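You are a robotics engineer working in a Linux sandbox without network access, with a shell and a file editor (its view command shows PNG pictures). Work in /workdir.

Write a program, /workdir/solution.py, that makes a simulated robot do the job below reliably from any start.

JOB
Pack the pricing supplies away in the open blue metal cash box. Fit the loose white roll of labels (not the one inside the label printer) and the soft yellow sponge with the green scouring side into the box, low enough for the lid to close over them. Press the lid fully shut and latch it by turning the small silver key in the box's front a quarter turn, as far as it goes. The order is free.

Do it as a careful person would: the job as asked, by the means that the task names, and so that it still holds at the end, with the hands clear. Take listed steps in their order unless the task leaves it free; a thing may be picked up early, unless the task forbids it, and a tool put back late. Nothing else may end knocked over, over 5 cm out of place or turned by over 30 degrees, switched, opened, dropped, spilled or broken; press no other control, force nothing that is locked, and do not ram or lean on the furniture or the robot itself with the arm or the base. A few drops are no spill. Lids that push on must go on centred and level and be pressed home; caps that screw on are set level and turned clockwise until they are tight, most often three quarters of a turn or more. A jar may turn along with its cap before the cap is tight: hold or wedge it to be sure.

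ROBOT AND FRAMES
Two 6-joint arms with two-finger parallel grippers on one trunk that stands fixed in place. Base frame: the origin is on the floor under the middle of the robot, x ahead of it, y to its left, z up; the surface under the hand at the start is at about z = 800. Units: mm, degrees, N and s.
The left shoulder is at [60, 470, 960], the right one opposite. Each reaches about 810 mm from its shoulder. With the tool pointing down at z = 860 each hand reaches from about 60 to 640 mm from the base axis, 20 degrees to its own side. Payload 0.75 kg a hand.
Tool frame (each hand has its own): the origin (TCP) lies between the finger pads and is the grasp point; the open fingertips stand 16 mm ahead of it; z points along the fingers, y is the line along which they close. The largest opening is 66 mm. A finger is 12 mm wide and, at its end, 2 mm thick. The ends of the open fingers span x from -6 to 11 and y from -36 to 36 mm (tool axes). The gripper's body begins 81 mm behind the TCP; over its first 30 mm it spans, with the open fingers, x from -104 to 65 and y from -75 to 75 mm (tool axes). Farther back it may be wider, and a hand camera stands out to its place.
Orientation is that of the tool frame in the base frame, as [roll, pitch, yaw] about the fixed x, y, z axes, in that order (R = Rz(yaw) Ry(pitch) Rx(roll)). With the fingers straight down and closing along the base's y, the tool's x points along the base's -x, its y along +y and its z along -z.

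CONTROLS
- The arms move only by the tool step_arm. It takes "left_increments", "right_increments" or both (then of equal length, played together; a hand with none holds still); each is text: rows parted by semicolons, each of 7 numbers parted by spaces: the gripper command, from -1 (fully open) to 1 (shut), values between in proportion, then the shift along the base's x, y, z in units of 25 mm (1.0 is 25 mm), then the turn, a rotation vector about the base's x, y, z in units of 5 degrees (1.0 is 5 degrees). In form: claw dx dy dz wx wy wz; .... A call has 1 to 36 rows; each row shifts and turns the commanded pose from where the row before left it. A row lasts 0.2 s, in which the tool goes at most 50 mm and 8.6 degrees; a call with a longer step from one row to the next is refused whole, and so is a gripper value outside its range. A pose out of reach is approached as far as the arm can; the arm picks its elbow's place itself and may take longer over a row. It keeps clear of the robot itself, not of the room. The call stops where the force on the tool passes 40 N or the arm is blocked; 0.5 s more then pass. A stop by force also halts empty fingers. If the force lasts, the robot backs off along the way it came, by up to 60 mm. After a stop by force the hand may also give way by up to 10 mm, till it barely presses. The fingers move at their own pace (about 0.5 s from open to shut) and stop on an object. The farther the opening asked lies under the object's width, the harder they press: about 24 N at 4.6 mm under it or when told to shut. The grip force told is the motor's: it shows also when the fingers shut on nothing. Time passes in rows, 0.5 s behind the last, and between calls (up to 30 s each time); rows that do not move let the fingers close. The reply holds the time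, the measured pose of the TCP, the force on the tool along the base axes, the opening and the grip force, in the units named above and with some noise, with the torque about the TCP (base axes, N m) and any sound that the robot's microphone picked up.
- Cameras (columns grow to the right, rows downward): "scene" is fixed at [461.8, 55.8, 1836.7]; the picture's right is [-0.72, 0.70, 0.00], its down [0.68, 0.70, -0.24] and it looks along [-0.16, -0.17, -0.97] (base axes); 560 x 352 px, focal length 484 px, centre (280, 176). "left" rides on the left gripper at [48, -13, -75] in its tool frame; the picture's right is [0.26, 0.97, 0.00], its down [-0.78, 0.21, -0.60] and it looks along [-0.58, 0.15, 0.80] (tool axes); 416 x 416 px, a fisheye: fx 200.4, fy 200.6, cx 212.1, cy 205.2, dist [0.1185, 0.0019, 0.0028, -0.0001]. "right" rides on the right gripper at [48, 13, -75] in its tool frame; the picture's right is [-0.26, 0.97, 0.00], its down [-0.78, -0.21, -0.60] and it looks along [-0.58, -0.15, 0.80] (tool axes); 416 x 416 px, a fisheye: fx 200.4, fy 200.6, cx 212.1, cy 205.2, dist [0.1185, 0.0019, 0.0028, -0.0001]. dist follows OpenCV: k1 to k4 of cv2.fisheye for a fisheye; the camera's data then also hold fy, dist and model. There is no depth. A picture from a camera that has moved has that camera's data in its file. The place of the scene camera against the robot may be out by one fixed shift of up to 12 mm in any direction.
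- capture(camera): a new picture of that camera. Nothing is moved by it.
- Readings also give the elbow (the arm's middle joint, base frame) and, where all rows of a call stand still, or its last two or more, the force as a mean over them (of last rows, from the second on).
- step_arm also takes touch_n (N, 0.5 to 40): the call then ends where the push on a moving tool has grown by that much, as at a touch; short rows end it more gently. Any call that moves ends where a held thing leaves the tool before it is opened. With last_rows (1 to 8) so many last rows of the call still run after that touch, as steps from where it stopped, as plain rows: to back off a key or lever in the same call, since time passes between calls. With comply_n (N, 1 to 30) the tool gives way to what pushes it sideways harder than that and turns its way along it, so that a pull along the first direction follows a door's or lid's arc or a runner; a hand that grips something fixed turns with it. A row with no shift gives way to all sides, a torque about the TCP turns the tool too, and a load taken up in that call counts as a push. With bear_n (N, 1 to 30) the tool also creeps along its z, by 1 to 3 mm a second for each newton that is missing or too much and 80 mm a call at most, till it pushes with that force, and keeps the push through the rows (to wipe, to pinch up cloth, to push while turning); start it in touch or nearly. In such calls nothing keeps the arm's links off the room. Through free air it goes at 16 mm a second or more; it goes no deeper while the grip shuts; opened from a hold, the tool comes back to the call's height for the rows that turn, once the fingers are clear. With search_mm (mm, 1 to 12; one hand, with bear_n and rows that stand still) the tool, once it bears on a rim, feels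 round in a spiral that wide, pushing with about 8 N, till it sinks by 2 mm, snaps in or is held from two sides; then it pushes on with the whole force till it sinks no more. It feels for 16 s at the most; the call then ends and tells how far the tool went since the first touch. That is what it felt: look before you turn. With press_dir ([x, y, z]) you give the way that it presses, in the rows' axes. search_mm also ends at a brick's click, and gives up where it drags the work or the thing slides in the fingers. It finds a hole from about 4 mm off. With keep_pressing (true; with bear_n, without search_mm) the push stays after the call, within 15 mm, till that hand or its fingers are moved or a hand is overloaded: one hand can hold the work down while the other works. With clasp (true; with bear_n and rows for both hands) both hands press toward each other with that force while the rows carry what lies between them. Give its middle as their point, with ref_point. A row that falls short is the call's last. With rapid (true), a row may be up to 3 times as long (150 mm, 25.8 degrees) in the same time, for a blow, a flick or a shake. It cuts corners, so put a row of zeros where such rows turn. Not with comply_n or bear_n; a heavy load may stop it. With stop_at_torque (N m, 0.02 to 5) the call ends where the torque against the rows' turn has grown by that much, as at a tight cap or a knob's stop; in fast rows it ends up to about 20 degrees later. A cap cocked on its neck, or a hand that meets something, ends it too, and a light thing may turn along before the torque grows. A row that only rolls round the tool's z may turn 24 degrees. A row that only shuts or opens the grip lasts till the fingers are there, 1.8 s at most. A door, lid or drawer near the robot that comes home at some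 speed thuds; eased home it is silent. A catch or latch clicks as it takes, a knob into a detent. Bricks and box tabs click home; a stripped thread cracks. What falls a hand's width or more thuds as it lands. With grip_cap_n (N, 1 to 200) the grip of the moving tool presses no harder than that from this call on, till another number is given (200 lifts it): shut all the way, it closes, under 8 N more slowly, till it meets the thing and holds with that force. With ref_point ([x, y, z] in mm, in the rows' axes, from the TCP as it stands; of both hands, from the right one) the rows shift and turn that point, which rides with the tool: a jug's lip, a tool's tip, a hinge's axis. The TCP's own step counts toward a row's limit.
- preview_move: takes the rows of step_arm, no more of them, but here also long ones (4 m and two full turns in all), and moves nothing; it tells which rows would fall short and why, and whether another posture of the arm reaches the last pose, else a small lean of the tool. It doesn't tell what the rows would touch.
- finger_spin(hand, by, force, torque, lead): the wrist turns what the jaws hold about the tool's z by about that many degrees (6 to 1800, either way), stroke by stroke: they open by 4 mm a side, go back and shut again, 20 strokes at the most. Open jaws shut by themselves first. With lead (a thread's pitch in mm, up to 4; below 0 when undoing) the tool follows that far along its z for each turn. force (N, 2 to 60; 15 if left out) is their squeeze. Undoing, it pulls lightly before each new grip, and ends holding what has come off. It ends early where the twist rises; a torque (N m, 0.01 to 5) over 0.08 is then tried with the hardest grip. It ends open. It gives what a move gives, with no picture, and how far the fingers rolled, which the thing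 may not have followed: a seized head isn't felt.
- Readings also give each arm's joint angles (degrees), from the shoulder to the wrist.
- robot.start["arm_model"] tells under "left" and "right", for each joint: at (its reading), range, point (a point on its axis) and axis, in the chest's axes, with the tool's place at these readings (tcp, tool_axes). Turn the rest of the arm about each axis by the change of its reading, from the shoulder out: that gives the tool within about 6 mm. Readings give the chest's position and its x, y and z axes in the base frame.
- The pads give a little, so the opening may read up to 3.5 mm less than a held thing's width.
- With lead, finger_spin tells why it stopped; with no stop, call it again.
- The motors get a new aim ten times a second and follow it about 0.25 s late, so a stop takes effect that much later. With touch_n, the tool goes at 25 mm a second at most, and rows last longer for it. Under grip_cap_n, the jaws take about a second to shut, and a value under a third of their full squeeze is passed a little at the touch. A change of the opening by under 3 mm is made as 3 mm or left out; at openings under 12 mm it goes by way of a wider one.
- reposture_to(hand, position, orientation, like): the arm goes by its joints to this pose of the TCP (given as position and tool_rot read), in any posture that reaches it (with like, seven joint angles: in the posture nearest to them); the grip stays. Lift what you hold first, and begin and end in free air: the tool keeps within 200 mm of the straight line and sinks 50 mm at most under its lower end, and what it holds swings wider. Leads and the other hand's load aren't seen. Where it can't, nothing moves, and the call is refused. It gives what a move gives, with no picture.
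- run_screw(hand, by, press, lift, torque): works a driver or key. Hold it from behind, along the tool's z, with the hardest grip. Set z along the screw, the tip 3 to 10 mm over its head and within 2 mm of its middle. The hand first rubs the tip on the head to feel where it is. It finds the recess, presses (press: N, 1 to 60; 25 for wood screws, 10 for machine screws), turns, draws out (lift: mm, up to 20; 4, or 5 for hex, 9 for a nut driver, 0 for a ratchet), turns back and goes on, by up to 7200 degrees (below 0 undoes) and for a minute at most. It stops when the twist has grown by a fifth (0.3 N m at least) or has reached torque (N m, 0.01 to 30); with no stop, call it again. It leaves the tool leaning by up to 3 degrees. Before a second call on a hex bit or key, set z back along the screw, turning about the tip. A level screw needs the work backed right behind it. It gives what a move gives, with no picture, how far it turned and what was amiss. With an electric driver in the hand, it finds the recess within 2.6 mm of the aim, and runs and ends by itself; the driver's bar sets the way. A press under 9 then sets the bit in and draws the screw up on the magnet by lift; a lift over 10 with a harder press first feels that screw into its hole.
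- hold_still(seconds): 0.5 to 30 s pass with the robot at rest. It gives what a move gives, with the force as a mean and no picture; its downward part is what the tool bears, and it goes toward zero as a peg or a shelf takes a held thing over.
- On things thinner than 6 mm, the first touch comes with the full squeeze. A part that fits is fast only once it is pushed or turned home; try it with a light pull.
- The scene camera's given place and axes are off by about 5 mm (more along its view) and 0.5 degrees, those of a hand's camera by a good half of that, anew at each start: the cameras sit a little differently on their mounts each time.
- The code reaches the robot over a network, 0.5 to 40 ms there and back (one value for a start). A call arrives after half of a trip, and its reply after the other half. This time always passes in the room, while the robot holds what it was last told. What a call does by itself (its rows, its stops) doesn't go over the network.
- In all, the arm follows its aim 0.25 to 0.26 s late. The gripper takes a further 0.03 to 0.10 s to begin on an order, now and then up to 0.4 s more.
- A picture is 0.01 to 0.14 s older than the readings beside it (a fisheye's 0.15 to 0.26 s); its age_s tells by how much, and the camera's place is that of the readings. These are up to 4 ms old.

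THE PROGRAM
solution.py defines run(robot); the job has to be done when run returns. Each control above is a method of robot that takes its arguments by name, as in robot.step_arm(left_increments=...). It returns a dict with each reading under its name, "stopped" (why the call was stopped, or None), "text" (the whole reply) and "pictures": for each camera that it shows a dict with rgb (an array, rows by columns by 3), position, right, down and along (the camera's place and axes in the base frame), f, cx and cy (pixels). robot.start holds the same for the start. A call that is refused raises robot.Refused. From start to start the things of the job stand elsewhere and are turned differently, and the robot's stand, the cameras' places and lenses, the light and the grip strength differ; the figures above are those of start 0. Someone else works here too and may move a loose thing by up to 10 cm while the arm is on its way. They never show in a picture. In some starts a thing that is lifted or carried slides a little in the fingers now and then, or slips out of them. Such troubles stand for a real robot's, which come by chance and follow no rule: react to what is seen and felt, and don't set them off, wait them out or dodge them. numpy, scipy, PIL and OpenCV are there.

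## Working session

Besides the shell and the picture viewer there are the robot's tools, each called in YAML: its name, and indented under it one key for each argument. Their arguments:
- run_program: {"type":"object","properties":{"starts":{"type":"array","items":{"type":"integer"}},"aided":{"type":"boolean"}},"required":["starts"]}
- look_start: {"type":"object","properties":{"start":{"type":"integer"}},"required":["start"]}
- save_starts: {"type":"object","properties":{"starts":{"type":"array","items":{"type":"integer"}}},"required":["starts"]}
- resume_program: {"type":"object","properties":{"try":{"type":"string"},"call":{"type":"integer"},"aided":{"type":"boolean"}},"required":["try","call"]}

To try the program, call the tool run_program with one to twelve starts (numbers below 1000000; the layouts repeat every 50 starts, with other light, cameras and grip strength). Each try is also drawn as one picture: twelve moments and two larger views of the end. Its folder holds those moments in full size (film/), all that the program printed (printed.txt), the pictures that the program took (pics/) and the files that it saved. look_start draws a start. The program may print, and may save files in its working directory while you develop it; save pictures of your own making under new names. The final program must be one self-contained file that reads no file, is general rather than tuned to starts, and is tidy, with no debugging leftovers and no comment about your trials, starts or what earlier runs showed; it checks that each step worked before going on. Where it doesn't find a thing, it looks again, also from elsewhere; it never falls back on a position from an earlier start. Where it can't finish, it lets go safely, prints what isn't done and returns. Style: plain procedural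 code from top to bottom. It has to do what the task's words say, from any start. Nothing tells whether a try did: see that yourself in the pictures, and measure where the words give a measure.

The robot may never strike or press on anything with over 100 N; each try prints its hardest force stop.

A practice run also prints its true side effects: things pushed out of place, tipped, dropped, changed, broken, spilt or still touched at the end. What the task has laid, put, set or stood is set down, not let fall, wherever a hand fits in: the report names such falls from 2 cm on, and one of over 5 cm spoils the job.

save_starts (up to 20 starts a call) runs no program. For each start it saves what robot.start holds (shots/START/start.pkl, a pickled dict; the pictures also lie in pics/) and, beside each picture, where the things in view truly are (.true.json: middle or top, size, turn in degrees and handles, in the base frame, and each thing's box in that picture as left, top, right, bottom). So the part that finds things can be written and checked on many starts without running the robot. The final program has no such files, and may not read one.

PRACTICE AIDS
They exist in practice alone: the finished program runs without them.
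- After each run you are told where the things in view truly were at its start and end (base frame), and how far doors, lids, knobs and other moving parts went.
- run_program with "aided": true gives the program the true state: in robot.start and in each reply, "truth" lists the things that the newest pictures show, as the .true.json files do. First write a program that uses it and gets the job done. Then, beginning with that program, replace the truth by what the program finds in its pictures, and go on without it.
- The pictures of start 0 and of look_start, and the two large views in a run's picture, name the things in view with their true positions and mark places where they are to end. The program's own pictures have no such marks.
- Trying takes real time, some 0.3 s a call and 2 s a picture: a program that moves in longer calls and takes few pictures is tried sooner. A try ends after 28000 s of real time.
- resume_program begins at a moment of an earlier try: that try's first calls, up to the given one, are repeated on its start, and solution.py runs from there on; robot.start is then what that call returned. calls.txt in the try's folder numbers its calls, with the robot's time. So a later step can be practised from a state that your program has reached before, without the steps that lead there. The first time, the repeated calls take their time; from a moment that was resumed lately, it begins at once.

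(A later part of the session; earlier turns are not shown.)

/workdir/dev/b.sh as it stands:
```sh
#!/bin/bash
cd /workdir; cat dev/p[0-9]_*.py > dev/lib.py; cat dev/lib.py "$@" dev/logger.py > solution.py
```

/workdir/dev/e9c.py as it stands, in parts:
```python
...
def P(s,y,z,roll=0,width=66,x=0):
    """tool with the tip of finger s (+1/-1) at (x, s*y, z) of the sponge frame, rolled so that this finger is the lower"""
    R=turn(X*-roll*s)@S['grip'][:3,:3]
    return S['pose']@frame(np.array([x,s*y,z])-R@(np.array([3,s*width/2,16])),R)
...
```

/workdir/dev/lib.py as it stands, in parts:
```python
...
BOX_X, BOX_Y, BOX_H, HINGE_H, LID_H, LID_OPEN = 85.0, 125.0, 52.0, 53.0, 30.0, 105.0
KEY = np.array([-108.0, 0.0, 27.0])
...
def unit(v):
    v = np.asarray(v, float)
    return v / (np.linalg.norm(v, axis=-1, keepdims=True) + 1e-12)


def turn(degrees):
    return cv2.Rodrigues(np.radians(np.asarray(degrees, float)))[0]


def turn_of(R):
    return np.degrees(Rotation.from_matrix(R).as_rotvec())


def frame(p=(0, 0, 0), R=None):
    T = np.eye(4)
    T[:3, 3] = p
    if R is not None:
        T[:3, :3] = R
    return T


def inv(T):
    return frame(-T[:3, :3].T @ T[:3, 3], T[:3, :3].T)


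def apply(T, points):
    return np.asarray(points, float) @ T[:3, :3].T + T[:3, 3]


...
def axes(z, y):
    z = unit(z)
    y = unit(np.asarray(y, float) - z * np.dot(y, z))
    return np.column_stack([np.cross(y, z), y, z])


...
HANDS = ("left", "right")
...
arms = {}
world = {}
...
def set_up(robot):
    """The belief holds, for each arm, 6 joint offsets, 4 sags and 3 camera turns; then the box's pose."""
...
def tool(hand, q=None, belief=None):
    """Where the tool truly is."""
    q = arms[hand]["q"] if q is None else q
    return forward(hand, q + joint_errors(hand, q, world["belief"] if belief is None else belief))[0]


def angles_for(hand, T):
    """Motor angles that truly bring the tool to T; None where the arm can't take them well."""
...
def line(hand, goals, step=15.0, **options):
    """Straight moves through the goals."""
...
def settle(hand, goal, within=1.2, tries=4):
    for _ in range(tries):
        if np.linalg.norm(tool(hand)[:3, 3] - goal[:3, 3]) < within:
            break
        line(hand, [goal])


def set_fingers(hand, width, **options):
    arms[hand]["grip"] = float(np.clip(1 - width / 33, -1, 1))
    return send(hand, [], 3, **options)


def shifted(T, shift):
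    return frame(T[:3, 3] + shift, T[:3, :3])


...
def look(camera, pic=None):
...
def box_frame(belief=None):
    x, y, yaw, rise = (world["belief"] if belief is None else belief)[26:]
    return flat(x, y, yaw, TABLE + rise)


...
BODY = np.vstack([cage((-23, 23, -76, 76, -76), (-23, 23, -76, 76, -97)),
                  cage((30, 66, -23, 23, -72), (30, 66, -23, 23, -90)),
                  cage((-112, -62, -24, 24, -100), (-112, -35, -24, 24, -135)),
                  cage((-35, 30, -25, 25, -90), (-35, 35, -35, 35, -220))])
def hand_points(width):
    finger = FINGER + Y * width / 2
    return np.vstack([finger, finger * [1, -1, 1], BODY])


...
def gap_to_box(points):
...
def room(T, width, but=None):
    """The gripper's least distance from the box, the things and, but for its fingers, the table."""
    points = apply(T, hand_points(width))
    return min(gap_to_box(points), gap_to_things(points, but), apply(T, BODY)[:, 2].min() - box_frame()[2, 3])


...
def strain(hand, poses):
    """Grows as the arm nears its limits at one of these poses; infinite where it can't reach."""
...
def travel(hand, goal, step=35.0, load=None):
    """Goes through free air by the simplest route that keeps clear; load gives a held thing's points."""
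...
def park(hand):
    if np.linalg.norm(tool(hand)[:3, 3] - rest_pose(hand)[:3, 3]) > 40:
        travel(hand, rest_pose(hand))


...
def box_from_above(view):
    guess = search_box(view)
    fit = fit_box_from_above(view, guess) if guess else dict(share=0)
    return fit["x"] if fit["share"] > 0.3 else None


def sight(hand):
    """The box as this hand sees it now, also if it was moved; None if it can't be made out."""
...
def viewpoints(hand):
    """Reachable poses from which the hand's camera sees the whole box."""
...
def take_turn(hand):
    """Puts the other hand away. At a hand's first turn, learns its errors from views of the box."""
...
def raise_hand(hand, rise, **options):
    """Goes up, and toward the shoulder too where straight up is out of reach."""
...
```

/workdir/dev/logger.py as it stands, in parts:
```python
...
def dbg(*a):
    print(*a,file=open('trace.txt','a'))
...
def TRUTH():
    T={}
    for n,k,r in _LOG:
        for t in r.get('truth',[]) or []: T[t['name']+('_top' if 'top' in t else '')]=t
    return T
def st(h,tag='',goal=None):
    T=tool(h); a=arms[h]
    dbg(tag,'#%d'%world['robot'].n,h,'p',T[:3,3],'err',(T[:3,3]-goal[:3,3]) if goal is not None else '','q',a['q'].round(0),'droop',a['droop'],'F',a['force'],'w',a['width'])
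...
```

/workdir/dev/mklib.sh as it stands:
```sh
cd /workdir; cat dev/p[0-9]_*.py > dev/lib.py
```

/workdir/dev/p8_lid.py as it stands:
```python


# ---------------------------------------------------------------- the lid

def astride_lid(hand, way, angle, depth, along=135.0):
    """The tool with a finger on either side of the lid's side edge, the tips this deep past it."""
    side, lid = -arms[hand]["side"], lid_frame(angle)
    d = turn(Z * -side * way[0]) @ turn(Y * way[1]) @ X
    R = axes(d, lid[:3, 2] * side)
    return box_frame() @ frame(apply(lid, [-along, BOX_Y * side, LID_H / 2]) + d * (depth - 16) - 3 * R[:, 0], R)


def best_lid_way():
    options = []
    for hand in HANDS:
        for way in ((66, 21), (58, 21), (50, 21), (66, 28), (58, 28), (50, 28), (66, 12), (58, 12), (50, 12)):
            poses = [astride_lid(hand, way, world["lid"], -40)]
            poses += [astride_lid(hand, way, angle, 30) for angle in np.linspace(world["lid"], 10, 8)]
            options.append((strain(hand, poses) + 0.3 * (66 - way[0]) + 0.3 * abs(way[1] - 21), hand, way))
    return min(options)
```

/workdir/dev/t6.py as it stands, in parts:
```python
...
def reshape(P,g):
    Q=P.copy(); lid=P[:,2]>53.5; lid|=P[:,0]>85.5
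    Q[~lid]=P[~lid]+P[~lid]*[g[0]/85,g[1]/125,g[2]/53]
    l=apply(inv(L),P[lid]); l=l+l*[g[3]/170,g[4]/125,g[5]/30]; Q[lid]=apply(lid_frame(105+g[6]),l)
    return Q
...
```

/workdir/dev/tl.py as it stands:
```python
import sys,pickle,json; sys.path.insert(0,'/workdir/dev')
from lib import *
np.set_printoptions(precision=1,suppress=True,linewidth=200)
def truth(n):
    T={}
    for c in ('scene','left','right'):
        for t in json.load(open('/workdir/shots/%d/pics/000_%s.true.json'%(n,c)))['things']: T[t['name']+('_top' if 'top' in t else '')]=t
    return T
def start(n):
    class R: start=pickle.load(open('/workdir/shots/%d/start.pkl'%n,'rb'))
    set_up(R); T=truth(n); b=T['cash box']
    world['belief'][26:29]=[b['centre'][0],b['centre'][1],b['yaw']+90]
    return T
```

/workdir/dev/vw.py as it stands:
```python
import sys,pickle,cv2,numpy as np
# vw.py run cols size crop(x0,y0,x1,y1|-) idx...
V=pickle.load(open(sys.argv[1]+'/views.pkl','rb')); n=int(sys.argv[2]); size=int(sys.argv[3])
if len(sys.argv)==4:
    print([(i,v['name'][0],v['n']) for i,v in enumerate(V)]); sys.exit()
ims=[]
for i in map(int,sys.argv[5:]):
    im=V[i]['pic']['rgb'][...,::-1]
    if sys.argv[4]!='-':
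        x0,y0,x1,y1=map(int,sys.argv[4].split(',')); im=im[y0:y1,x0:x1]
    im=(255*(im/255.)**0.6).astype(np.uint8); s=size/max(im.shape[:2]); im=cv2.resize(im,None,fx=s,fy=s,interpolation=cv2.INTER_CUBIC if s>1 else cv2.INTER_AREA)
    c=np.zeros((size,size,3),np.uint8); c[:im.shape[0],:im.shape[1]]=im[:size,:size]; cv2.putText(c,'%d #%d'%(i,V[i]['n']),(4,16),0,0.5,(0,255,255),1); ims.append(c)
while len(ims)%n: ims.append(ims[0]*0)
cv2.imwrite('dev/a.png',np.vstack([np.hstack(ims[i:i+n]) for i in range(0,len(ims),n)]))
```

```bash
cd /workdir; python3 - <<'E'
s=open('dev/p8_lid.py').read()
s=s.replace("R = axes(d, lid[:3, 2] * side)","R = axes(d, lid[:3, 2] * -side)")
s=s.replace("((66, 21), (58, 21), (50, 21), (66, 28), (58, 28), (50, 28), (66, 12), (58, 12), (50, 12))","np.mgrid[50:91:8, 14:29:7].reshape(2, -1).T.tolist()")
s=s.replace("0.3 * (66 - way[0]) + 0.3 * abs(way[1] - 21), hand","0.2 * abs(82 - way[0]) + 0.3 * abs(way[1] - 21) + 15 * (hand == \"right\"), hand")
open('dev/p8_lid.py','w').write(s)
s=open('dev/tl.py').read()
s=s.replace("b=T['cash box']\n    world['belief'][26:29]=[b['centre'][0],b['centre'][1],b['yaw']+90]","world['belief'][26:29]=box_from_above(look('scene',R.start['pictures']['scene']))[:3] if 'cash box' not in T else [*T['cash box']['centre'][:2],T['cash box']['yaw']+90]")
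open('dev/tl.py','w').write(s)
E
dev/mklib.sh; cat > dev/t14.py <<'E'
from tl import *
for n in (0,1,2,4,7,16,18,22,23,24,26,28,29):
    T=start(n); c,h,w=best_lid_way()
    q0=angles_for(h,astride_lid(h,w,105,30)); q1=angles_for(h,astride_lid(h,w,10,30))
    g=[]
    for a in (105,75,45,25,10):
        world['lid']=a; P=apply(astride_lid(h,w,a,30),BODY); g.append((int(gap_to_box(P)),int(P[:,2].min()-800)))
    print(n,world['belief'][26:29],round(c,1),h,w,q0.round(0) if q0 is not None else None,q1.round(0) if q1 is not None else None,g)
E
cd dev; python3 t14.py
```

```text
0 [471. -50.   0.] 0.0 left [82, 21] [ 23.  51.  50.  72.  57. 102.] [ 33.  32. 106. 107.  48. -37.] [(42, 100), (42, 108), (42, 97), (43, 71), (46, 39)]
1 [471.   0.   0.] 0.0 left [82, 21] [18. 47. 59. 74. 60. 95.] [ 27.  29. 112. 104.  52. -39.] [(42, 100), (42, 108), (42, 97), (43, 71), (46, 39)]
2 [490. -91.   4.] 2.5 left [82, 21] [ 26.  55.  42.  69.  52. 109.] [ 38.  36.  99. 113.  40. -35.] [(42, 100), (42, 108), (42, 97), (43, 71), (46, 39)]
4 [ 470. -100.    0.] 2.1 left [74, 21] [ 29.  52.  48.  71.  44. 106.] [ 41.  34. 103. 122.  37. -42.] [(42, 100), (39, 109), (39, 100), (40, 71), (41, 39)]
7 [521.  50.   0.] 1.6 left [74, 21] [13. 50. 52. 73. 59. 97.] [ 19.  30. 111. 104.  52. -39.] [(42, 100), (39, 109), (39, 100), (40, 71), (41, 39)]
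16 [519. 104.   0.] 0.9 left [82, 21] [ 7. 53. 46. 71. 73. 98.] [ 10.  31. 109.  89.  63. -36.] [(42, 100), (42, 108), (42, 97), (43, 71), (46, 39)]
18 [521. -50.   0.] 4.6 left [66, 21] [ 24.  54.  44.  68.  42. 107.] [ 34.  34. 104. 124.  37. -43.] [(42, 101), (36, 110), (36, 103), (35, 71), (36, 39)]
22 [552.8 133.5  -3.4] 4.8 left [58, 21] [ 7. 48. 56. 74. 52. 92.] [  8.  29. 114. 107.  51. -43.] [(42, 101), (33, 112), (31, 107), (31, 70), (31, 39)]
23 [521. -50.   0.] 4.7 left [66, 21] [ 24.  54.  44.  68.  42. 107.] [ 34.  34. 104. 124.  37. -43.] [(42, 101), (36, 110), (36, 103), (35, 71), (36, 39)]
24 [471.   0.   0.] 0.0 left [82, 21] [18. 47. 59. 74. 60. 95.] [ 27.  29. 112. 104.  52. -39.] [(42, 100), (42, 108), (42, 97), (43, 71), (46, 39)]
26 [523.  71.  -2.] 1.7 left [74, 21] [11. 52. 48. 71. 63. 98.] [ 15.  31. 109.  98.  56. -37.] [(42, 100), (39, 109), (39, 100), (40, 71), (41, 39)]
28 [521.  50.   0.] 1.6 left [74, 21] [13. 50. 52. 73. 59. 97.] [ 19.  30. 111. 104.  52. -39.] [(42, 100), (39, 109), (39, 100), (40, 71), (41, 39)]
29 [471.   0.   0.] 0.0 left [82, 21] [18. 47. 59. 74. 60. 95.] [ 27.  29. 112. 104.  52. -39.] [(42, 100), (42, 108), (42, 97), (43, 71), (46, 39)]
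```

```bash
cd /workdir; cat >> dev/p8_lid.py <<'E'


def lower_lid():
    cost, hand, way = best_lid_way()
    take_turn(hand)
    set_fingers(hand, 66, grip_cap_n=200)
    travel(hand, next(viewpoints(hand)))
    sight(hand)
    opened = world["lid"]
    travel(hand, astride_lid(hand, way, opened, -40))
    st(hand,'by lid',astride_lid(hand, way, opened, -40)); look(hand)
    line(hand, [astride_lid(hand, way, opened, 30)], 10)
    st(hand,'astride',astride_lid(hand, way, opened, 30)); look(hand)
    arms[hand]["grip"] = 1 - 48 / 33
    line(hand, [astride_lid(hand, way, angle, 30) for angle in np.linspace(opened, 22, 14)], 14, free=False, rest=0)
    look(hand); dbg(TRUTH()['cash box lid']['now'])
    line(hand, [astride_lid(hand, way, angle, 30) for angle in (16, 10.5)], 4, free=False)
    st(hand,'low',astride_lid(hand, way, 10.5, 30)); look(hand); dbg(TRUTH()['cash box lid']['now'])
    low = astride_lid(hand, way, 10.5, 30)
    back = -unit(low[:3, 2] * [1, 1, 0])
    line(hand, [shifted(low, 26 * back)], 3, free=False, rest=0)
    line(hand, [shifted(low, 60 * back + 10 * Z)], 10, free=False)
    look(hand); dbg(TRUTH()['cash box lid']['now'],TRUTH()['cash box']['centre'])
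    world["lid"] = 0.0
    raise_hand(hand, 70)
    return hand


def tip_at(point, R):
    """The tool with the end of its shut fingers at this point of the box frame."""
    return box_frame() @ frame(np.asarray(point, float) - R @ [3, 0, 16], R)


def press_lid(hand):
    side = -arms[hand]["side"]
    options = [(strain(hand, [tip_at([-62, 45 * side, z], R) for z in (60, 150)]) + 0.3 * tilt, tilt, R)
               for tilt in (0, 8, 16) for R in [axes(turn(Y * -tilt) @ -Z, Y)]]
    R = min(options)[2]
    top = HINGE_H + LID_H
    travel(hand, tip_at([-62, 45 * side, top + 65], R))
    look(hand)
    set_fingers(hand, 0)
    line(hand, [tip_at([-62, 45 * side, top + 8], R)], 8)
    st(hand,'over lid',tip_at([-62, 45 * side, top], R))
    line(hand, [tip_at([-62, 45 * side, top - 14], R)], 4, free=False, rest=3)
    st(hand,'pressed',tip_at([-62, 45 * side, top], R))
    line(hand, [tip_at([-62, 45 * side, top + 50], R)], 10)
E
cat > dev/p9_key.py <<'E'


# ---------------------------------------------------------------- the key

def pinch_key(pitch, angle, back=0.0):
    """The tool with its pads on the faces of the key's bow, turned with the key by angle."""
    R = axes(turn(Y * pitch) @ X, Y)
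    return box_frame() @ frame(KEY, turn(X * angle)) @ frame([-2, 0, 0] - R @ [3, 0, 8 + back], R)


def best_pinch():
    options = []
    for hand in HANDS:
        for pitch in (50, 56, 62, 68):
            poses = [pinch_key(pitch, 0, 50), pinch_key(pitch, 0), pinch_key(pitch, 25), pinch_key(pitch, 45), pinch_key(pitch, 45, 40)]
            options.append((strain(hand, poses) + 0.4 * (68 - pitch), hand, pitch))
    return min(options)


def twist_key():
    cost, hand, pitch = best_pinch()
    dbg('pinch',cost,hand,pitch,[int(apply(pinch_key(pitch,a),hand_points(20))[:,2].min()-800) for a in (0,30,40,45,50,55)])
    take_turn(hand)
    set_fingers(hand, 66)
    travel(hand, next(viewpoints(hand)))
    b=sight(hand); dbg('box',None if b is None else b[:3,3],world['belief'][26:])
    travel(hand, pinch_key(pitch, 0, 70))
    b=sight(hand); dbg('box',None if b is None else b[:3,3],world['belief'][26:])
    arms[hand]["grip"] = 1 - 22 / 33
    line(hand, [pinch_key(pitch, 0, 25)], 8); settle(hand,pinch_key(pitch, 0, 25)); look(hand)
    line(hand, [pinch_key(pitch, 0)], 4); settle(hand,pinch_key(pitch, 0))
    st(hand,'at key',pinch_key(pitch, 0)); look(hand)
    set_fingers(hand, 0, grip_cap_n=200)
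    st(hand,'pinched',pinch_key(pitch, 0)); look(hand)
    for a in (15,30,45):
        line(hand, [pinch_key(pitch, angle) for angle in np.linspace(a-15, a, 6)[1:]], 8, free=False)
        st(hand,'turned',pinch_key(pitch, a)); look(hand); dbg(TRUTH()['cash box key']['now'],TRUTH()['cash box']['centre'],turn_of((inv(pinch_key(pitch,0))@tool(hand))[:3,:3]))
    set_fingers(hand, 16)
    line(hand, [pinch_key(pitch, 45, 50)], 6, free=False); look(hand); dbg(TRUTH()['cash box key']['now'])
    return hand


def flatten_key(hand):
    options = [(strain(hand, [tip_at(KEY + [0, -6, z], R) for z in (-12, 50)]) + 0.3 * tilt, tilt, flip, R)
               for tilt in (25, 32, 39) for flip in (1, -1) for R in [axes(turn(Y * -tilt) @ -Z, X * flip)]]
    dbg([o[:3] for o in options])
    R = min(options)[3]
    set_fingers(hand, 0)
    travel(hand, tip_at(KEY + [-10, -7, 50], R)); look(hand)
    line(hand, [tip_at(KEY + [0, -7, 20], R)], 6); settle(hand,tip_at(KEY + [0, -7, 20], R)); look(hand)
    for z in (4,-2,-8,-13):
        line(hand, [tip_at(KEY + [0, -7, z], R)], 3, free=False,rest=2)
        st(hand,'press %d'%z,tip_at(KEY + [0, -7, 0], R)); look(hand); dbg(TRUTH()['cash box key']['now'],TRUTH()['cash box']['centre'])
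    line(hand, [tip_at(KEY + [-10, -7, 50], R)], 6); look(hand)
E
cat > dev/e10.py <<'E'
def run(robot):
    set_up(robot)
    for h in HANDS: look(h,robot.start['pictures'][h])
    world['belief'][26:29]=box_from_above(look('scene',robot.start['pictures']['scene']))[:3]
    h=lower_lid(); press_lid(h); h=twist_key(); flatten_key(h); set_fingers(h,66); park(h); look('scene')
E
dev/b.sh dev/e10.py
```

```text
(no output)
```

run_program:
  starts: [11]
  aided: true

```text
start 11: the program crashed; ended at 75 s after 49 calls; force stops 0; side effects: cash box key is still touched; picture: runs/019_start11/film.png
truly, at the start (base frame, mm): label roll middle [452.0, -330.0, 831.0], turned 103.0 degrees; cash box top [478.0, 0.0, 803.0], turned -90.0 degrees; sponge middle [479.0, 376.0, 816.0]; cash box lid middle [601.0, 0.0, 933.0], turned to 105.0 degrees (shut 0.0, open 105.0); cash box key middle [381.0, 4.0, 826.0], turned to -0.0 degrees (shut 0.0, open 90.0); cash box middle [471.0, 0.0, 828.0], turned -90.0 degrees; rubber stamp middle [530.0, -280.0, 839.0], turned -90.0 degrees; stock card middle [540.0, 220.0, 800.0], turned -90.0 degrees
truly, at the end (base frame, mm): label roll middle [452.0, -330.0, 831.0], turned 103.0 degrees; sponge middle [479.0, 376.0, 816.0]; cash box lid middle [466.0, 1.0, 876.0], turned to -0.0 degrees (shut 0.0, open 105.0); cash box key middle [380.0, 6.0, 828.0], turned to 28.6 degrees (shut 0.0, open 90.0); cash box middle [470.0, 1.0, 828.0], turned -90.0 degrees; stock card middle [540.0, 220.0, 800.0], turned -90.0 degrees; ink pad middle [620.0, -190.0, 808.0], turned -90.0 degrees; rubber stamp middle [530.0, -280.0, 839.0], turned -90.0 degrees; price card middle [703.0, 250.0, 844.0], turned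 -90.0 degrees; blank price card middle [784.0, 49.0, 800.0], turned -86.0 degrees; measuring jug middle [530.0, -660.0, 872.0], turned 10.0 degrees; print key middle [612.0, -516.0, 852.0], slid to -0.0 (shut 0.0, open 3.0)
truly, parts that move: cash box lid turns from 0 (shut) to 105 (open) degrees: 105 at the start, -0 to 105 on the way, -0 at the end; cash box key turns from 0 (shut) to 90 (open) degrees: -0 at the start, -0 to 28.6 on the way, 28.6 at the end; print key slides from 0 (shut) to 3 (open) mm: -0 at the start, -0 to -0 on the way, -0 at the end
Traceback (most recent call last):
  File "solution.py", line 1203, in run
    try: _run2(robot)
         ~~~~~^^^^^^^
  File "solution.py", line 1194, in run
    try: _run(_Rob(robot))
         ~~~~^^^^^^^^^^^^^
  File "solution.py", line 1163, in run
    h=lower_lid(); press_lid(h); h=twist_key(); flatten_key(h); set_fingers(h,66); park(h); look('scene')
                                   ~~~~~~~~~^^
  File "solution.py", line 1140, in twist_key
    line(hand, [pinch_key(pitch, angle) for angle in np.linspace(a-15, a, 6)[1:]], 8, free=False)
    ~~~~^^^^^^^^^^^^^^^^^^^^^^^^^^^^^^^^^^^^^^^^^^^^^^^^^^^^^^^^^^^^^^^^^^^^^^^^^^^^^^^^^^^^^^^^^
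  File "solution.py", line 427, in line
    raise Trouble("the %s arm can't reach that far" % hand)
<run_path>.Trouble: the left arm can't reach that far
```

```bash
cd /workdir; cat runs/019_start11/trace.txt | cut -c1-220 | tail -50
```

```text
   call 11 left {'grip_cap_n': 200}  None []
by lid #15 left p [602.  177.2 991.8] err [-0.1  4.4 -5.7] q [12. 40. 65. 72. 68. 98.] droop [ 0.1  0.3 -1.4  1.6  0.8 -0.8] F [-20.2   5.4   0.2] w 66.0
astride #17 left p [608.4 106.  969.3] err [-2.  -2.  -3.1] q [ 19.  48.  55.  73.  62. 101.] droop [-0.1  0.  -1.3  1.7  0.6 -1.1] F [-21.4   8.9   1.5] w 66.0
20.2
low #21 left p [438.6 108.6 889.3] err [ 4.  -1.1  1.8] q [ 26.  30. 111. 105.  53. -35.] droop [-0.1  0.  -1.3  1.7  0.6 -1.1] F [ 1.7 -1.6  4. ] w 48.3
8.2
   call 23 left {}  None ['heard: thud']
-0.0 [471.0, 1.0, 828.0]
over lid #30 left p [411.7  43.2 906.9] err [-1.2  0.9  7. ] q [53. 40. 58. -6. 78. 57.] droop [-0.1  0.4 -2.4  0.2  1.3 -0.3] F [-0.4 -0.9  5.4] w 0.0
pressed #31 left p [413.3  40.7 895.6] err [ 0.4 -1.5 -4.3] q [52. 41. 60. -6. 75. 57.] droop [-0.1  0.4 -2.4  0.2  1.3 -0.3] F [ 5.8 -8.8 19.9] w 0.0
pinch inf left 50 [18, 13, 12, 10, 2, -5]
box [473.4  -3.2 799.8] [473.7  -3.6  -0.7   0.6]
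box [473.   -3.1 799.9] [473.6  -3.5  -0.7   0.7]
at key #42 left p [360.7  -2.7 835.6] err [-0.  -0.5 -0.2] q [ 70.  42.  79. -48.  54. 100.] droop [-0.1  0.1 -1.9  0.6  0.9 -0.6] F [-7.1 14.9  4.9] w 21.8
   call 44 left {'grip_cap_n': 200}  None []
pinched #44 left p [361.1  -2.9 835.7] err [ 0.4 -0.7 -0.1] q [ 70.  42.  79. -48.  54. 101.] droop [-0.1  0.1 -1.9  0.6  0.9 -0.6] F [-5.4  9.7  5.3] w 2.2
turned #46 left p [360.7  -3.9 835.5] err [-0.   0.3 -0. ] q [ 71.  49.  65. -45.  71.  87.] droop [-0.1  0.1 -1.9  0.6  0.9 -0.6] F [-5.1 18.9  2.4] w 2.2
13.8 [470.0, 0.0, 828.0] [-11.1   0.1   9.3]
turned #48 left p [360.   -5.  834.8] err [-0.8  1.2  0.1] q [ 72.  59.  48. -46.  88.  73.] droop [-0.1  0.1 -1.9  0.6  0.9 -0.6] F [-6.9 25.2  3.7] w 2.2
28.6 [470.0, 1.0, 828.0] [-22.3   0.3  19. ]
Traceback (most recent call last):
  File "solution.py", line 1194, in run
    try: _run(_Rob(robot))
         ~~~~^^^^^^^^^^^^^
  File "solution.py", line 1163, in run
    h=lower_lid(); press_lid(h); h=twist_key(); flatten_key(h); set_fingers(h,66); park(h); look('scene')
                                   ~~~~~~~~~^^
  File "solution.py", line 1140, in twist_key
    line(hand, [pinch_key(pitch, angle) for angle in np.linspace(a-15, a, 6)[1:]], 8, free=False)
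    ~~~~^^^^^^^^^^^^^^^^^^^^^^^^^^^^^^^^^^^^^^^^^^^^^^^^^^^^^^^^^^^^^^^^^^^^^^^^^^^^^^^^^^^^^^^^^
  File "solution.py", line 427, in line
    raise Trouble("the %s arm can't reach that far" % hand)
<run_path>.Trouble: the left arm can't reach that far
```

```bash
cd /workdir; python3 dev/vw.py runs/019_start11 1 1; python3 dev/vw.py runs/019_start11 4 400 - 8 9 11 13 15 16 17 20
```

```text
[(0, 'l', 0), (1, 'r', 0), (2, 's', 0), (3, 'l', 4), (4, 'l', 6), (5, 'l', 8), (6, 'l', 10), (7, 'l', 13), (8, 'l', 16), (9, 'l', 18), (10, 'l', 20), (11, 'l', 22), (12, 'l', 25), (13, 'l', 28), (14, 'l', 35), (15, 'l', 37), (16, 'l', 41), (17, 'l', 43), (18, 'l', 45), (19, 'l', 47), (20, 'l', 49)]
```

View /workdir/dev/a.png

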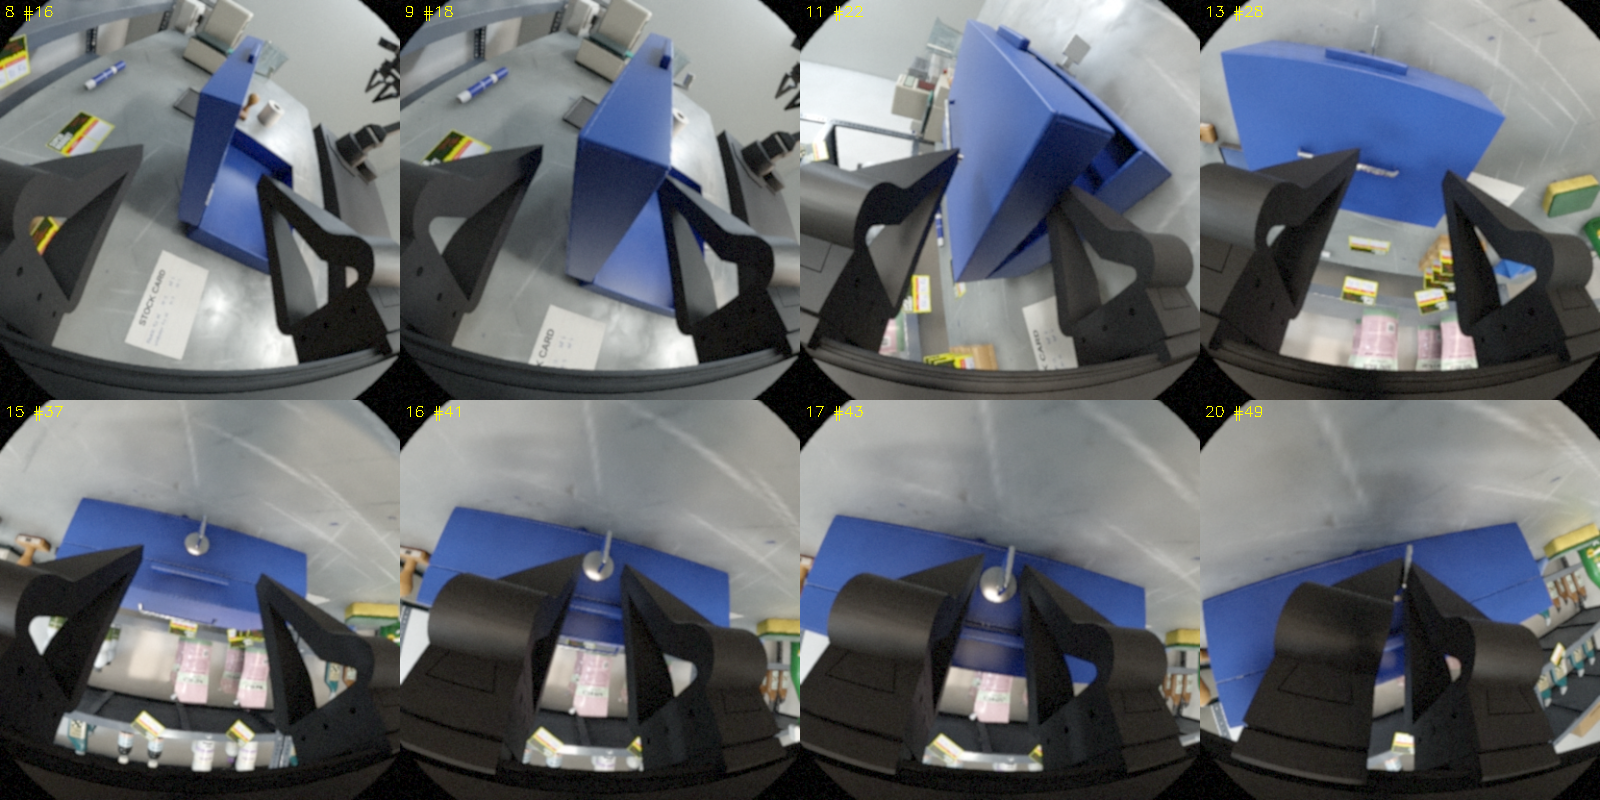

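```bash
cd /workdir; dev/mklib.sh; cat > dev/t15.py <<'E'
from tl import *
for n in (1,2,4,7,16,18,22):
    T=start(n); print(n,world['belief'][26:29])
    for h in HANDS:
        out=[]
        for p in (36,44,52,60,68,76):
            last=None
            for a in range(0,61,5):
                q=angles_for(h,pinch_key(p,a))
                if q is None or angles_for(h,pinch_key(p,a,35)) is None or apply(pinch_key(p,a),hand_points(16))[:,2].min()<806: break
                last=(a,q)
            out.append('%d:%s'%(p,'-' if last is None else '%d(q3 %d q4 %d q5 %d)'%(last[0],last[1][2],last[1][3],last[1][4])))
        print('   ',h[0],' '.join(out))
E
cd dev; python3 t15.py
```

```text
1 [471.   0.   0.]
    l 36:35(q3 56 q4 -60 q5 84) 44:35(q3 47 q4 -53 q5 89) 52:30(q3 44 q4 -44 q5 89) 60:25(q3 42 q4 -36 q5 89) 68:20(q3 42 q4 -27 q5 88) 76:15(q3 42 q4 -19 q5 88)
    r 36:30(q3 100 q4 -95 q5 42) 44:30(q3 102 q4 -91 q5 33) 52:35(q3 105 q4 -98 q5 21) 60:35(q3 104 q4 -82 q5 11) 68:30(q3 98 q4 -18 q5 14) 76:55(q3 109 q4 129 q5 24)
2 [490. -91.   4.]
    l 36:- 44:- 52:- 60:- 68:- 76:-
    r 36:20(q3 119 q4 -108 q5 38) 44:20(q3 118 q4 -101 q5 28) 52:25(q3 119 q4 -104 q5 16) 60:20(q3 114 q4 -49 q5 14) 68:25(q3 113 q4 4 q5 11) 76:55(q3 120 q4 113 q5 36)
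4 [ 470. -100.    0.]
    l 36:0(q3 40 q4 -56 q5 70) 44:0(q3 37 q4 -47 q5 71) 52:0(q3 30 q4 -37 q5 74) 60:- 68:- 76:-
    r 36:20(q3 119 q4 -100 q5 43) 44:25(q3 122 q4 -104 q5 32) 52:25(q3 121 q4 -97 q5 21) 60:25(q3 119 q4 -73 q5 12) 68:25(q3 116 q4 -16 q5 11) 76:55(q3 126 q4 125 q5 35)
7 [521.  50.   0.]
    l 36:35(q3 70 q4 -64 q5 76) 44:40(q3 59 q4 -56 q5 84) 52:40(q3 49 q4 -49 q5 90) 60:35(q3 44 q4 -41 q5 92) 68:30(q3 40 q4 -33 q5 94) 76:20(q3 45 q4 -22 q5 87)
    r 36:35(q3 84 q4 -93 q5 38) 44:35(q3 85 q4 -87 q5 28) 52:40(q3 89 q4 -92 q5 17) 60:35(q3 84 q4 -43 q5 14) 68:35(q3 81 q4 -2 q5 16) 76:-
16 [519. 104.   0.]
    l 36:35(q3 87 q4 -67 q5 70) 44:40(q3 79 q4 -59 q5 77) 52:45(q3 68 q4 -52 q5 85) 60:50(q3 54 q4 -48 q5 96) 68:45(q3 49 q4 -40 q5 99) 76:40(q3 44 q4 -32 q5 102)
    r 36:- 44:- 52:- 60:- 68:- 76:-
18 [521. -50.   0.]
    l 36:15(q3 43 q4 -58 q5 73) 44:10(q3 43 q4 -48 q5 71) 52:10(q3 33 q4 -39 q5 77) 60:5(q3 34 q4 -30 q5 75) 68:0(q3 35 q4 -20 q5 73) 76:-
    r 36:25(q3 105 q4 -100 q5 38) 44:30(q3 108 q4 -105 q5 27) 52:30(q3 107 q4 -95 q5 17) 60:25(q3 102 q4 -44 q5 15) 68:30(q3 101 q4 4 q5 12) 76:55(q3 109 q4 114 q5 30)
22 [552.8 133.5  -3.4]
    l 36:35(q3 96 q4 -75 q5 63) 44:40(q3 87 q4 -65 q5 69) 52:45(q3 77 q4 -57 q5 77) 60:50(q3 66 q4 -51 q5 87) 68:50(q3 55 q4 -46 q5 95) 76:45(q3 49 q4 -38 q5 98)
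    r 36:- 44:- 52:- 60:- 68:- 76:-
```

```bash
cd /workdir; cat > dev/p9_key.py <<'E'


# ---------------------------------------------------------------- the key

def pinch_key(pitch, angle, back=0.0):
    """The tool in the box frame, its pads on the faces of the key's bow, turned with the key."""
    R = axes(turn(Y * pitch) @ X, Y)
    return frame(KEY, turn(X * angle)) @ frame([-2, 0, 0] - R @ [3, 0, 8 + back], R)


def best_pinch(begin):
    """The cost, the hand, its pitch and the angle up to which it can turn the key above the table."""
    options, box = [], box_frame()
    for hand in HANDS:
        for pitch in (36, 44, 52, 60, 68, 76):
            for end in range(30, 51, 5):
                poses = [pinch_key(pitch, begin, 70)] + [pinch_key(pitch, angle) for angle in np.linspace(begin, end, 9)]
                poses += [pinch_key(pitch, end, 30)]
                if apply(poses[-2], hand_points(16))[:, 2].min() > 9:
                    options.append((0.5 * strain(hand, [box @ T for T in poses]) + 50 - end, hand, pitch, end))
    return min(options)


def twist_key(begin):
    cost, hand, pitch, end = best_pinch(begin)
    dbg('pinch',cost,hand,pitch,end)
    take_turn(hand)
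    set_fingers(hand, 66)
    travel(hand, next(viewpoints(hand)))
    b=sight(hand); dbg('box',None if b is None else b[:3,3],world['belief'][26:])
    travel(hand, box_frame() @ pinch_key(pitch, begin, 70))
    box=b=sight(hand); dbg('box',None if b is None else b[:3,3],world['belief'][26:])
    arms[hand]["grip"] = 1 - 22 / 33
    line(hand, [box @ pinch_key(pitch, begin, 25)], 8); settle(hand,box @ pinch_key(pitch, begin, 25))
    line(hand, [box @ pinch_key(pitch, begin)], 4); settle(hand,box @ pinch_key(pitch, begin))
    st(hand,'at key',box @ pinch_key(pitch, begin)); look(hand)
    set_fingers(hand, 0, grip_cap_n=200)
    line(hand, [box @ pinch_key(pitch, angle) for angle in np.linspace(begin, end, 18)[1:]], 8, free=False)
    st(hand,'turned',box @ pinch_key(pitch, end)); look(hand); dbg(TRUTH()['cash box key']['now'],TRUTH()['cash box']['centre'],turn_of((inv(box @ pinch_key(pitch,0))@tool(hand))[:3,:3]))
    set_fingers(hand, 16)
    line(hand, [box @ pinch_key(pitch, end, 30)], 6, free=False)
    raise_hand(hand, 60); look(hand); dbg(TRUTH()['cash box key']['now'])
    return hand


def flatten_key():
    options = [(strain(hand, [box_frame() @ tip_at(KEY + [0, -6, z], R) for z in (-12, 70)]) + 0.3 * tilt, hand, tilt, flip, R)
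               for hand in HANDS for tilt in (25, 32, 39) for flip in (1, -1) for R in [axes(turn(Y * -tilt) @ -Z, X * flip)]]
    dbg([(round(o[0],1),*o[1:4]) for o in options])
    hand, R = min(options)[1::3]
    take_turn(hand)
    set_fingers(hand, 66)
    travel(hand, box_frame() @ tip_at(KEY + [-25, -7, 70], R))
    box=b=sight(hand); dbg('box',None if b is None else b[:3,3],world['belief'][26:])
    box = box_frame() if box is None else box
    set_fingers(hand, 0)
    line(hand, [box @ tip_at(KEY + [0, -7, 20], R)], 6); settle(hand,box @ tip_at(KEY + [0, -7, 20], R)); look(hand)
    for z in (4,-2,-8,-13):
        line(hand, [box @ tip_at(KEY + [0, -7, z], R)], 3, free=False,rest=2)
        st(hand,'press %d'%z,box @ tip_at(KEY + [0, -7, 0], R)); look(hand); dbg(TRUTH()['cash box key']['now'],TRUTH()['cash box']['centre'])
    line(hand, [box @ tip_at(KEY + [-10, -7, 50], R)], 6); look(hand)
    return hand


def key_viewpoints(hand):
    """Poses from which the hand's camera sees the key low and from aside, against the box's front."""
    side = -arms[hand]["side"]
    for aside, swing, pitch in ((60, 0, 26), (-60, 20, 26), (60, -20, 26), (0, 0, 26), (-60, 0, 26), (-60, 50, 60)):
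        d = turn(Z * -swing * side) @ turn(Y * pitch) @ X
        R = axes(d, np.cross(Z, d))
        T = box_frame() @ frame(KEY + [-105, aside * side, 28] - R @ arms[hand]["nominal"][:3, 3], R)
        if strain(hand, [T]) < 12 and room(T, 66) > 14:
            yield T
E
sed -i 's/    return box_frame() @ frame(np.asarray(point, float) - R @ \[3, 0, 16\], R)/    return frame(np.asarray(point, float) - R @ [3, 0, 16], R)/; s/\[tip_at(/[box_frame() @ tip_at(/; s/, tip_at(/, box_frame() @ tip_at(/; s/,tip_at(/,box_frame() @ tip_at(/' dev/p8_lid.py; grep -n tip_at dev/p8_lid.py | cut -c1-150
cat > dev/e10.py <<'E'
def keyviews(h):
    set_fingers(h,66)
    for T in key_viewpoints(h):
        try: travel(h,T)
        except Trouble as e: dbg(e); continue
        b=sight(h); dbg('kv',apply(inv(box_frame()),T[:3,3]),None if b is None else b[:3,3],len(_VIEWS)-1)
def run(robot):
    set_up(robot)
    for h in HANDS: look(h,robot.start['pictures'][h])
    world['belief'][26:29]=box_from_above(look('scene',robot.start['pictures']['scene']))[:3]
    h=lower_lid(); press_lid(h); keyviews(h); h=twist_key(0); keyviews(h); h=flatten_key(); keyviews(h); park(h); look('scene')
E
dev/b.sh dev/e10.py; cat > dev/t15.py <<'E'
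from tl import *
for n in (1,2,4,7,16,18,22,26):
    T=start(n); world['lid']=0; print(n,world['belief'][26:29],best_pinch(0),[len(list(key_viewpoints(h))) for h in HANDS])
E
cd dev; python3 t15.py
```

```text
49:def tip_at(point, R):
56:    options = [(strain(hand, [box_frame() @ tip_at([-62, 45 * side, z], R) for z in (60, 150)]) + 0.3 * tilt, tilt, R)
60:    travel(hand, box_frame() @ tip_at([-62, 45 * side, top + 65], R))
63:    line(hand, [box_frame() @ tip_at([-62, 45 * side, top + 8], R)], 8)
64:    st(hand,'over lid',box_frame() @ tip_at([-62, 45 * side, top], R))
65:    line(hand, [box_frame() @ tip_at([-62, 45 * side, top - 14], R)], 4, free=False, rest=3)
66:    st(hand,'pressed',box_frame() @ tip_at([-62, 45 * side, top], R))
67:    line(hand, [box_frame() @ tip_at([-62, 45 * side, top + 50], R)], 10)
1 [471.   0.   0.] (np.float64(4.364311770556725), 'right', 76, 50) [5, 5]
2 [490. -91.   4.] (np.float64(2.706737316962446), 'right', 76, 50) [3, 5]
4 [ 470. -100.    0.] (np.float64(3.935155441385362), 'right', 76, 50) [3, 5]
7 [521.  50.   0.] (np.float64(10.0), 'left', 44, 40) [5, 3]
16 [519. 104.   0.] (np.float64(0.0), 'left', 60, 50) [5, 3]
18 [521. -50.   0.] (np.float64(3.0100840082763085), 'right', 76, 50) [4, 5]
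22 [552.8 133.5  -3.4] (np.float64(0.0), 'left', 60, 50) [5, 1]
26 [523.  71.  -2.] (np.float64(5.0), 'left', 52, 45) [5, 3]
```

run_program:
  starts: [11,7]
  aided: true

```text
start 11: the program crashed; ended at 109 s after 70 calls; force stops 0; side effects: cash box key is still touched; picture: runs/020_start11/film.png
truly, at the start (base frame, mm): label roll middle [452.0, -330.0, 831.0], turned 103.0 degrees; cash box top [478.0, 0.0, 803.0], turned -90.0 degrees; sponge middle [479.0, 376.0, 816.0]; cash box lid middle [601.0, 0.0, 933.0], turned to 105.0 degrees (shut 0.0, open 105.0); cash box key middle [381.0, 4.0, 826.0], turned to -0.0 degrees (shut 0.0, open 90.0); cash box middle [471.0, 0.0, 828.0], turned -90.0 degrees; rubber stamp middle [530.0, -280.0, 839.0], turned -90.0 degrees; stock card middle [540.0, 220.0, 800.0], turned -90.0 degrees
truly, at the end (base frame, mm): label roll middle [452.0, -330.0, 831.0], turned 103.0 degrees; sponge middle [479.0, 376.0, 816.0]; cash box lid middle [488.0, 25.0, 876.0], turned to -0.0 degrees (shut 0.0, open 105.0); cash box key middle [403.0, 39.0, 826.0], turned to -0.0 degrees (shut 0.0, open 90.0); cash box middle [492.0, 24.0, 829.0], turned -97.0 degrees; stock card middle [540.0, 220.0, 800.0], turned -90.0 degrees; ink pad middle [620.0, -190.0, 808.0], turned -90.0 degrees; rubber stamp middle [530.0, -280.0, 839.0], turned -90.0 degrees; spray bottle trigger middle [512.0, 614.0, 1025.0], turned to -0.0 degrees (shut 0.0, open 20.0); spray bottle middle [525.0, 580.0, 935.0], turned -70.0 degrees; price card middle [703.0, 250.0, 844.0], turned -90.0 degrees; blank price card middle [784.0, 49.0, 800.0], turned -86.0 degrees; card block middle [750.0, 250.0, 813.0], turned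 -90.0 degrees; price card middle [753.0, 250.0, 844.0], turned -90.0 degrees
truly, parts that move: cash box lid turns from 0 (shut) to 105 (open) degrees: 105 at the start, -0 to 105 on the way, -0 at the end; cash box key turns from 0 (shut) to 90 (open) degrees: -0 at the start, -0 to -0 on the way, -0 at the end; print key slides from 0 (shut) to 3 (open) mm: -0 at the start, -0 to -0 on the way, -0 at the end; spray bottle trigger turns from 0 (shut) to 20 (open) degrees: -0 at the start, -0 to -0 on the way, -0 at the end
Traceback (most recent call last):
  File "solution.py", line 1228, in run
    try: _run2(robot)
         ~~~~~^^^^^^^
  File "solution.py", line 1219, in run
    try: _run(_Rob(robot))
         ~~~~^^^^^^^^^^^^^
  File "solution.py", line 1188, in run
    h=lower_lid(); press_lid(h); keyviews(h); h=twist_key(0); keyviews(h); h=flatten_key(); keyviews(h); park(h); look('scene')
                                                ~~~~~~~~~^^^
  File "solution.py", line 1142, in twist_key
    line(hand, [box @ pinch_key(pitch, angle) for angle in np.linspace(begin, end, 18)[1:]], 8, free=False)
    ~~~~^^^^^^^^^^^^^^^^^^^^^^^^^^^^^^^^^^^^^^^^^^^^^^^^^^^^^^^^^^^^^^^^^^^^^^^^^^^^^^^^^^^^^^^^^^^^^^^^^^^
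  File "solution.py", line 427, in line
    raise Trouble("the %s arm can't reach that far" % hand)
<run_path>.Trouble: the right arm can't reach that far

start 7: the program crashed; ended at 129 s after 82 calls; force stops 0; side effects: cash box was pushed out of place; picture: runs/020_start7/film.png
truly, at the start (base frame, mm): label roll middle [394.0, -129.0, 831.0], turned -174.0 degrees; cash box top [528.0, 50.0, 803.0], turned -90.0 degrees; sponge middle [506.0, 380.0, 816.0]; cash box lid middle [651.0, 50.0, 933.0], turned to 105.0 degrees (shut 0.0, open 105.0); cash box key middle [431.0, 54.0, 826.0], turned to -0.0 degrees (shut 0.0, open 90.0); cash box middle [521.0, 50.0, 828.0], turned -90.0 degrees
truly, at the end (base frame, mm): label roll middle [394.0, -129.0, 831.0], turned -174.0 degrees; sponge middle [523.0, 369.0, 816.0]; cash box lid middle [626.0, -3.0, 876.0], turned to -0.0 degrees (shut 0.0, open 105.0); cash box key middle [544.0, -29.0, 828.0], turned to 28.7 degrees (shut 0.0, open 90.0); cash box middle [630.0, -2.0, 828.0], turned -69.0 degrees; stock card middle [590.0, 281.0, 800.0], turned -87.0 degrees; rubber stamp middle [580.0, -230.0, 839.0], turned -90.0 degrees; ink pad middle [691.0, -174.0, 808.0], turned -71.0 degrees; price card middle [753.0, 300.0, 844.0], turned -90.0 degrees; blank price card middle [834.0, 99.0, 800.0], turned -86.0 degrees; price card middle [803.0, 300.0, 844.0], turned -90.0 degrees; card block middle [800.0, 300.0, 813.0], turned -90.0 degrees; measuring jug middle [580.0, -610.0, 872.0], turned 10.0 degrees; blank price card middle [853.0, 300.0, 844.0], turned -90.0 degrees
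truly, parts that move: cash box lid turns from 0 (shut) to 105 (open) degrees: 105 at the start, -0 to 105 on the way, -0 at the end; cash box key turns from 0 (shut) to 90 (open) degrees: -0 at the start, -0 to 28.7 on the way, 28.7 at the end
Traceback (most recent call last):
  File "solution.py", line 1228, in run
    try: _run2(robot)
         ~~~~~^^^^^^^
  File "solution.py", line 1219, in run
    try: _run(_Rob(robot))
         ~~~~^^^^^^^^^^^^^
  File "solution.py", line 1188, in run
    h=lower_lid(); press_lid(h); keyviews(h); h=twist_key(0); keyviews(h); h=flatten_key(); keyviews(h); park(h); look('scene')
                                                                             ~~~~~~~~~~~^^
  File "solution.py", line 1161, in flatten_key
    line(hand, [box @ tip_at(KEY + [0, -7, 20], R)], 6); settle(hand,box @ tip_at(KEY + [0, -7, 20], R)); look(hand)
    ~~~~^^^^^^^^^^^^^^^^^^^^^^^^^^^^^^^^^^^^^^^^^^^^^^^
  File "solution.py", line 427, in line
    raise Trouble("the %s arm can't reach that far" % hand)
<run_path>.Trouble: the left arm can't reach that far
```

```bash
cd /workdir; for r in runs/020_start*; do cat $r/trace.txt | grep -v "grip_cap_n': 200}  None \[\]" | sed 's/droop \[[^]]*\]//; s/np.float64//g' | cut -c1-200 | tail -n +4; done
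```

```text
low #21 left p [439.8 108.1 889.8] err [ 5.5 -1.6  2.3] q [ 26.  30. 110. 105.  54. -35.]  F [-0.4 -0.2  3. ] w 48.4
8.5
   call 23 left {}  None ['heard: thud']
-0.0 [471.0, 1.0, 828.0]
over lid #30 left p [412.2  43.4 907.2] err [-0.5  1.1  7.2] q [53. 40. 58. -6. 78. 57.]  F [ 1.1 -3.7  6.1] w 0.0
pressed #31 left p [413.7  41.1 896. ] err [ 1.  -1.2 -4. ] q [53. 41. 59. -6. 75. 57.]  F [ 4.6 -6.8 18.3] w 0.0
kv [-123.4   71.9   65.2] [473.5  -1.6 799.2] 14
kv [-134.   102.5   65.1] [473.9  -1.8 801.1] 15
kv [-124.    12.8   65.2] None 17
kv [-124.   -47.2   65.2] None 19
kv [-152.1 -112.7   13.7] None 21
pinch 4.436559055756533 right 76 50
box [496.4  20.7 801.3] [496.9  20.3  -6.9   1.3]
box [497.   20.4 800.9] [497.2  20.6  -7.    1.3]
at key #68 right p [389.3  34.5 837.2] err [0.3 0.7 0.3] q [ 60.  58.  40. -10.  78.  72.]  F [11.7 18.7 -3.3] w 22.1
Traceback (most recent call last):
  File "solution.py", line 1219, in run
    try: _run(_Rob(robot))
         ~~~~^^^^^^^^^^^^^
  File "solution.py", line 1188, in run
    h=lower_lid(); press_lid(h); keyviews(h); h=twist_key(0); keyviews(h); h=flatten_key(); keyviews(h); park(h); look('scene')
                                                ~~~~~~~~~^^^
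  File "solution.py", line 1142, in twist_key
    line(hand, [box @ pinch_key(pitch, angle) for angle in np.linspace(begin, end, 18)[1:]], 8, free=False)
    ~~~~^^^^^^^^^^^^^^^^^^^^^^^^^^^^^^^^^^^^^^^^^^^^^^^^^^^^^^^^^^^^^^^^^^^^^^^^^^^^^^^^^^^^^^^^^^^^^^^^^^^
  File "solution.py", line 427, in line
    raise Trouble("the %s arm can't reach that far" % hand)
<run_path>.Trouble: the right arm can't reach that far

low #21 left p [497.3 155.  892.3] err [ 9.1 -3.7  4. ] q [ 19.  32. 107. 102.  54. -38.]  F [ 3.6 -1.4  1.9] w 48.4
9.0
   call 24 left {}  None ['heard: thud']
-0.0 [521.0, 51.0, 828.0]
over lid #30 left p [462.6  89.  909.7] err [-2.  -1.6  8.9] q [46. 40. 59. -8. 77. 44.]  F [ 4.4 -3.5  6.2] w 0.0
pressed #31 left p [464.9  89.8 898.5] err [ 0.4 -0.8 -2.2] q [46. 40. 61. -8. 74. 44.]  F [ 5.9 -9.7 21.4] w 0.0
kv [-123.6   72.3   65.2] [525.9  46.8 800.7] 14
kv [-134.2  102.4   65.2] [526.4  46.  801.6] 15
kv [-124.    12.8   65.2] None 17
kv [-124.1  -46.5   65.3] [525.   44.7 801.8] 18
kv [-305.4 -145.7   13.6] [710.3 -79.6 800.8] 19
pinch inf left 36 30
   call 46 left {}  None ['heard: thud']
box [591.6  64.  800.5] [591.7  64.1  10.5   1.5]
box [590.   64.4 802.8] [590.5  64.2  10.6   1.6]
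at key #56 left p [477.3  44.3 834.8] err [ 0.   1.1 -2.2] q [ 61.  50.  71. -66.  60. 106.]  F [  8.6 -13.9  -9.2] w 22.0
turned #59 left p [475.1  41.6 835. ] err [-2.8  1.9 -1. ] q [ 63.  64.  45. -61.  84.  71.]  F [-11.5  25.4   1.1] w 2.5
28.7 [583.0, 72.0, 828.0] [-16.9   1.   24. ]
28.7
kv [-123.5   71.4   65.1] [588.7  66.6 801.2] 25
kv [-133.8  102.5   65.2] None 27
kv [-124.    12.8   65.2] None 29
kv [ -14.5 -393.4   65.3] [654.9 347.1 802.2] 30
kv [-151.4  227.5   14.1] [618.6  79.6 800. ] 32
[((7.5), 'left', 25, 1), ((13.0), 'left', 25, -1), ((9.6), 'left', 32, 1), ((17.1), 'left', 32, -1), ((11.7), 'left', 39, 1), ((21.8), 'left', 39, -1), (inf, 'right', 25, 1), (inf, 'right', 25, -1), (
box [632.4 -10.2 801. ] [628.7  -7.7  19.5   1.3]
Traceback (most recent call last):
  File "solution.py", line 1219, in run
    try: _run(_Rob(robot))
         ~~~~^^^^^^^^^^^^^
  File "solution.py", line 1188, in run
    h=lower_lid(); press_lid(h); keyviews(h); h=twist_key(0); keyviews(h); h=flatten_key(); keyviews(h); park(h); look('scene')
                                                                             ~~~~~~~~~~~^^
  File "solution.py", line 1161, in flatten_key
    line(hand, [box @ tip_at(KEY + [0, -7, 20], R)], 6); settle(hand,box @ tip_at(KEY + [0, -7, 20], R)); look(hand)
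    ~~~~^^^^^^^^^^^^^^^^^^^^^^^^^^^^^^^^^^^^^^^^^^^^^^^
  File "solution.py", line 427, in line
    raise Trouble("the %s arm can't reach that far" % hand)
<run_path>.Trouble: the left arm can't reach that far
```

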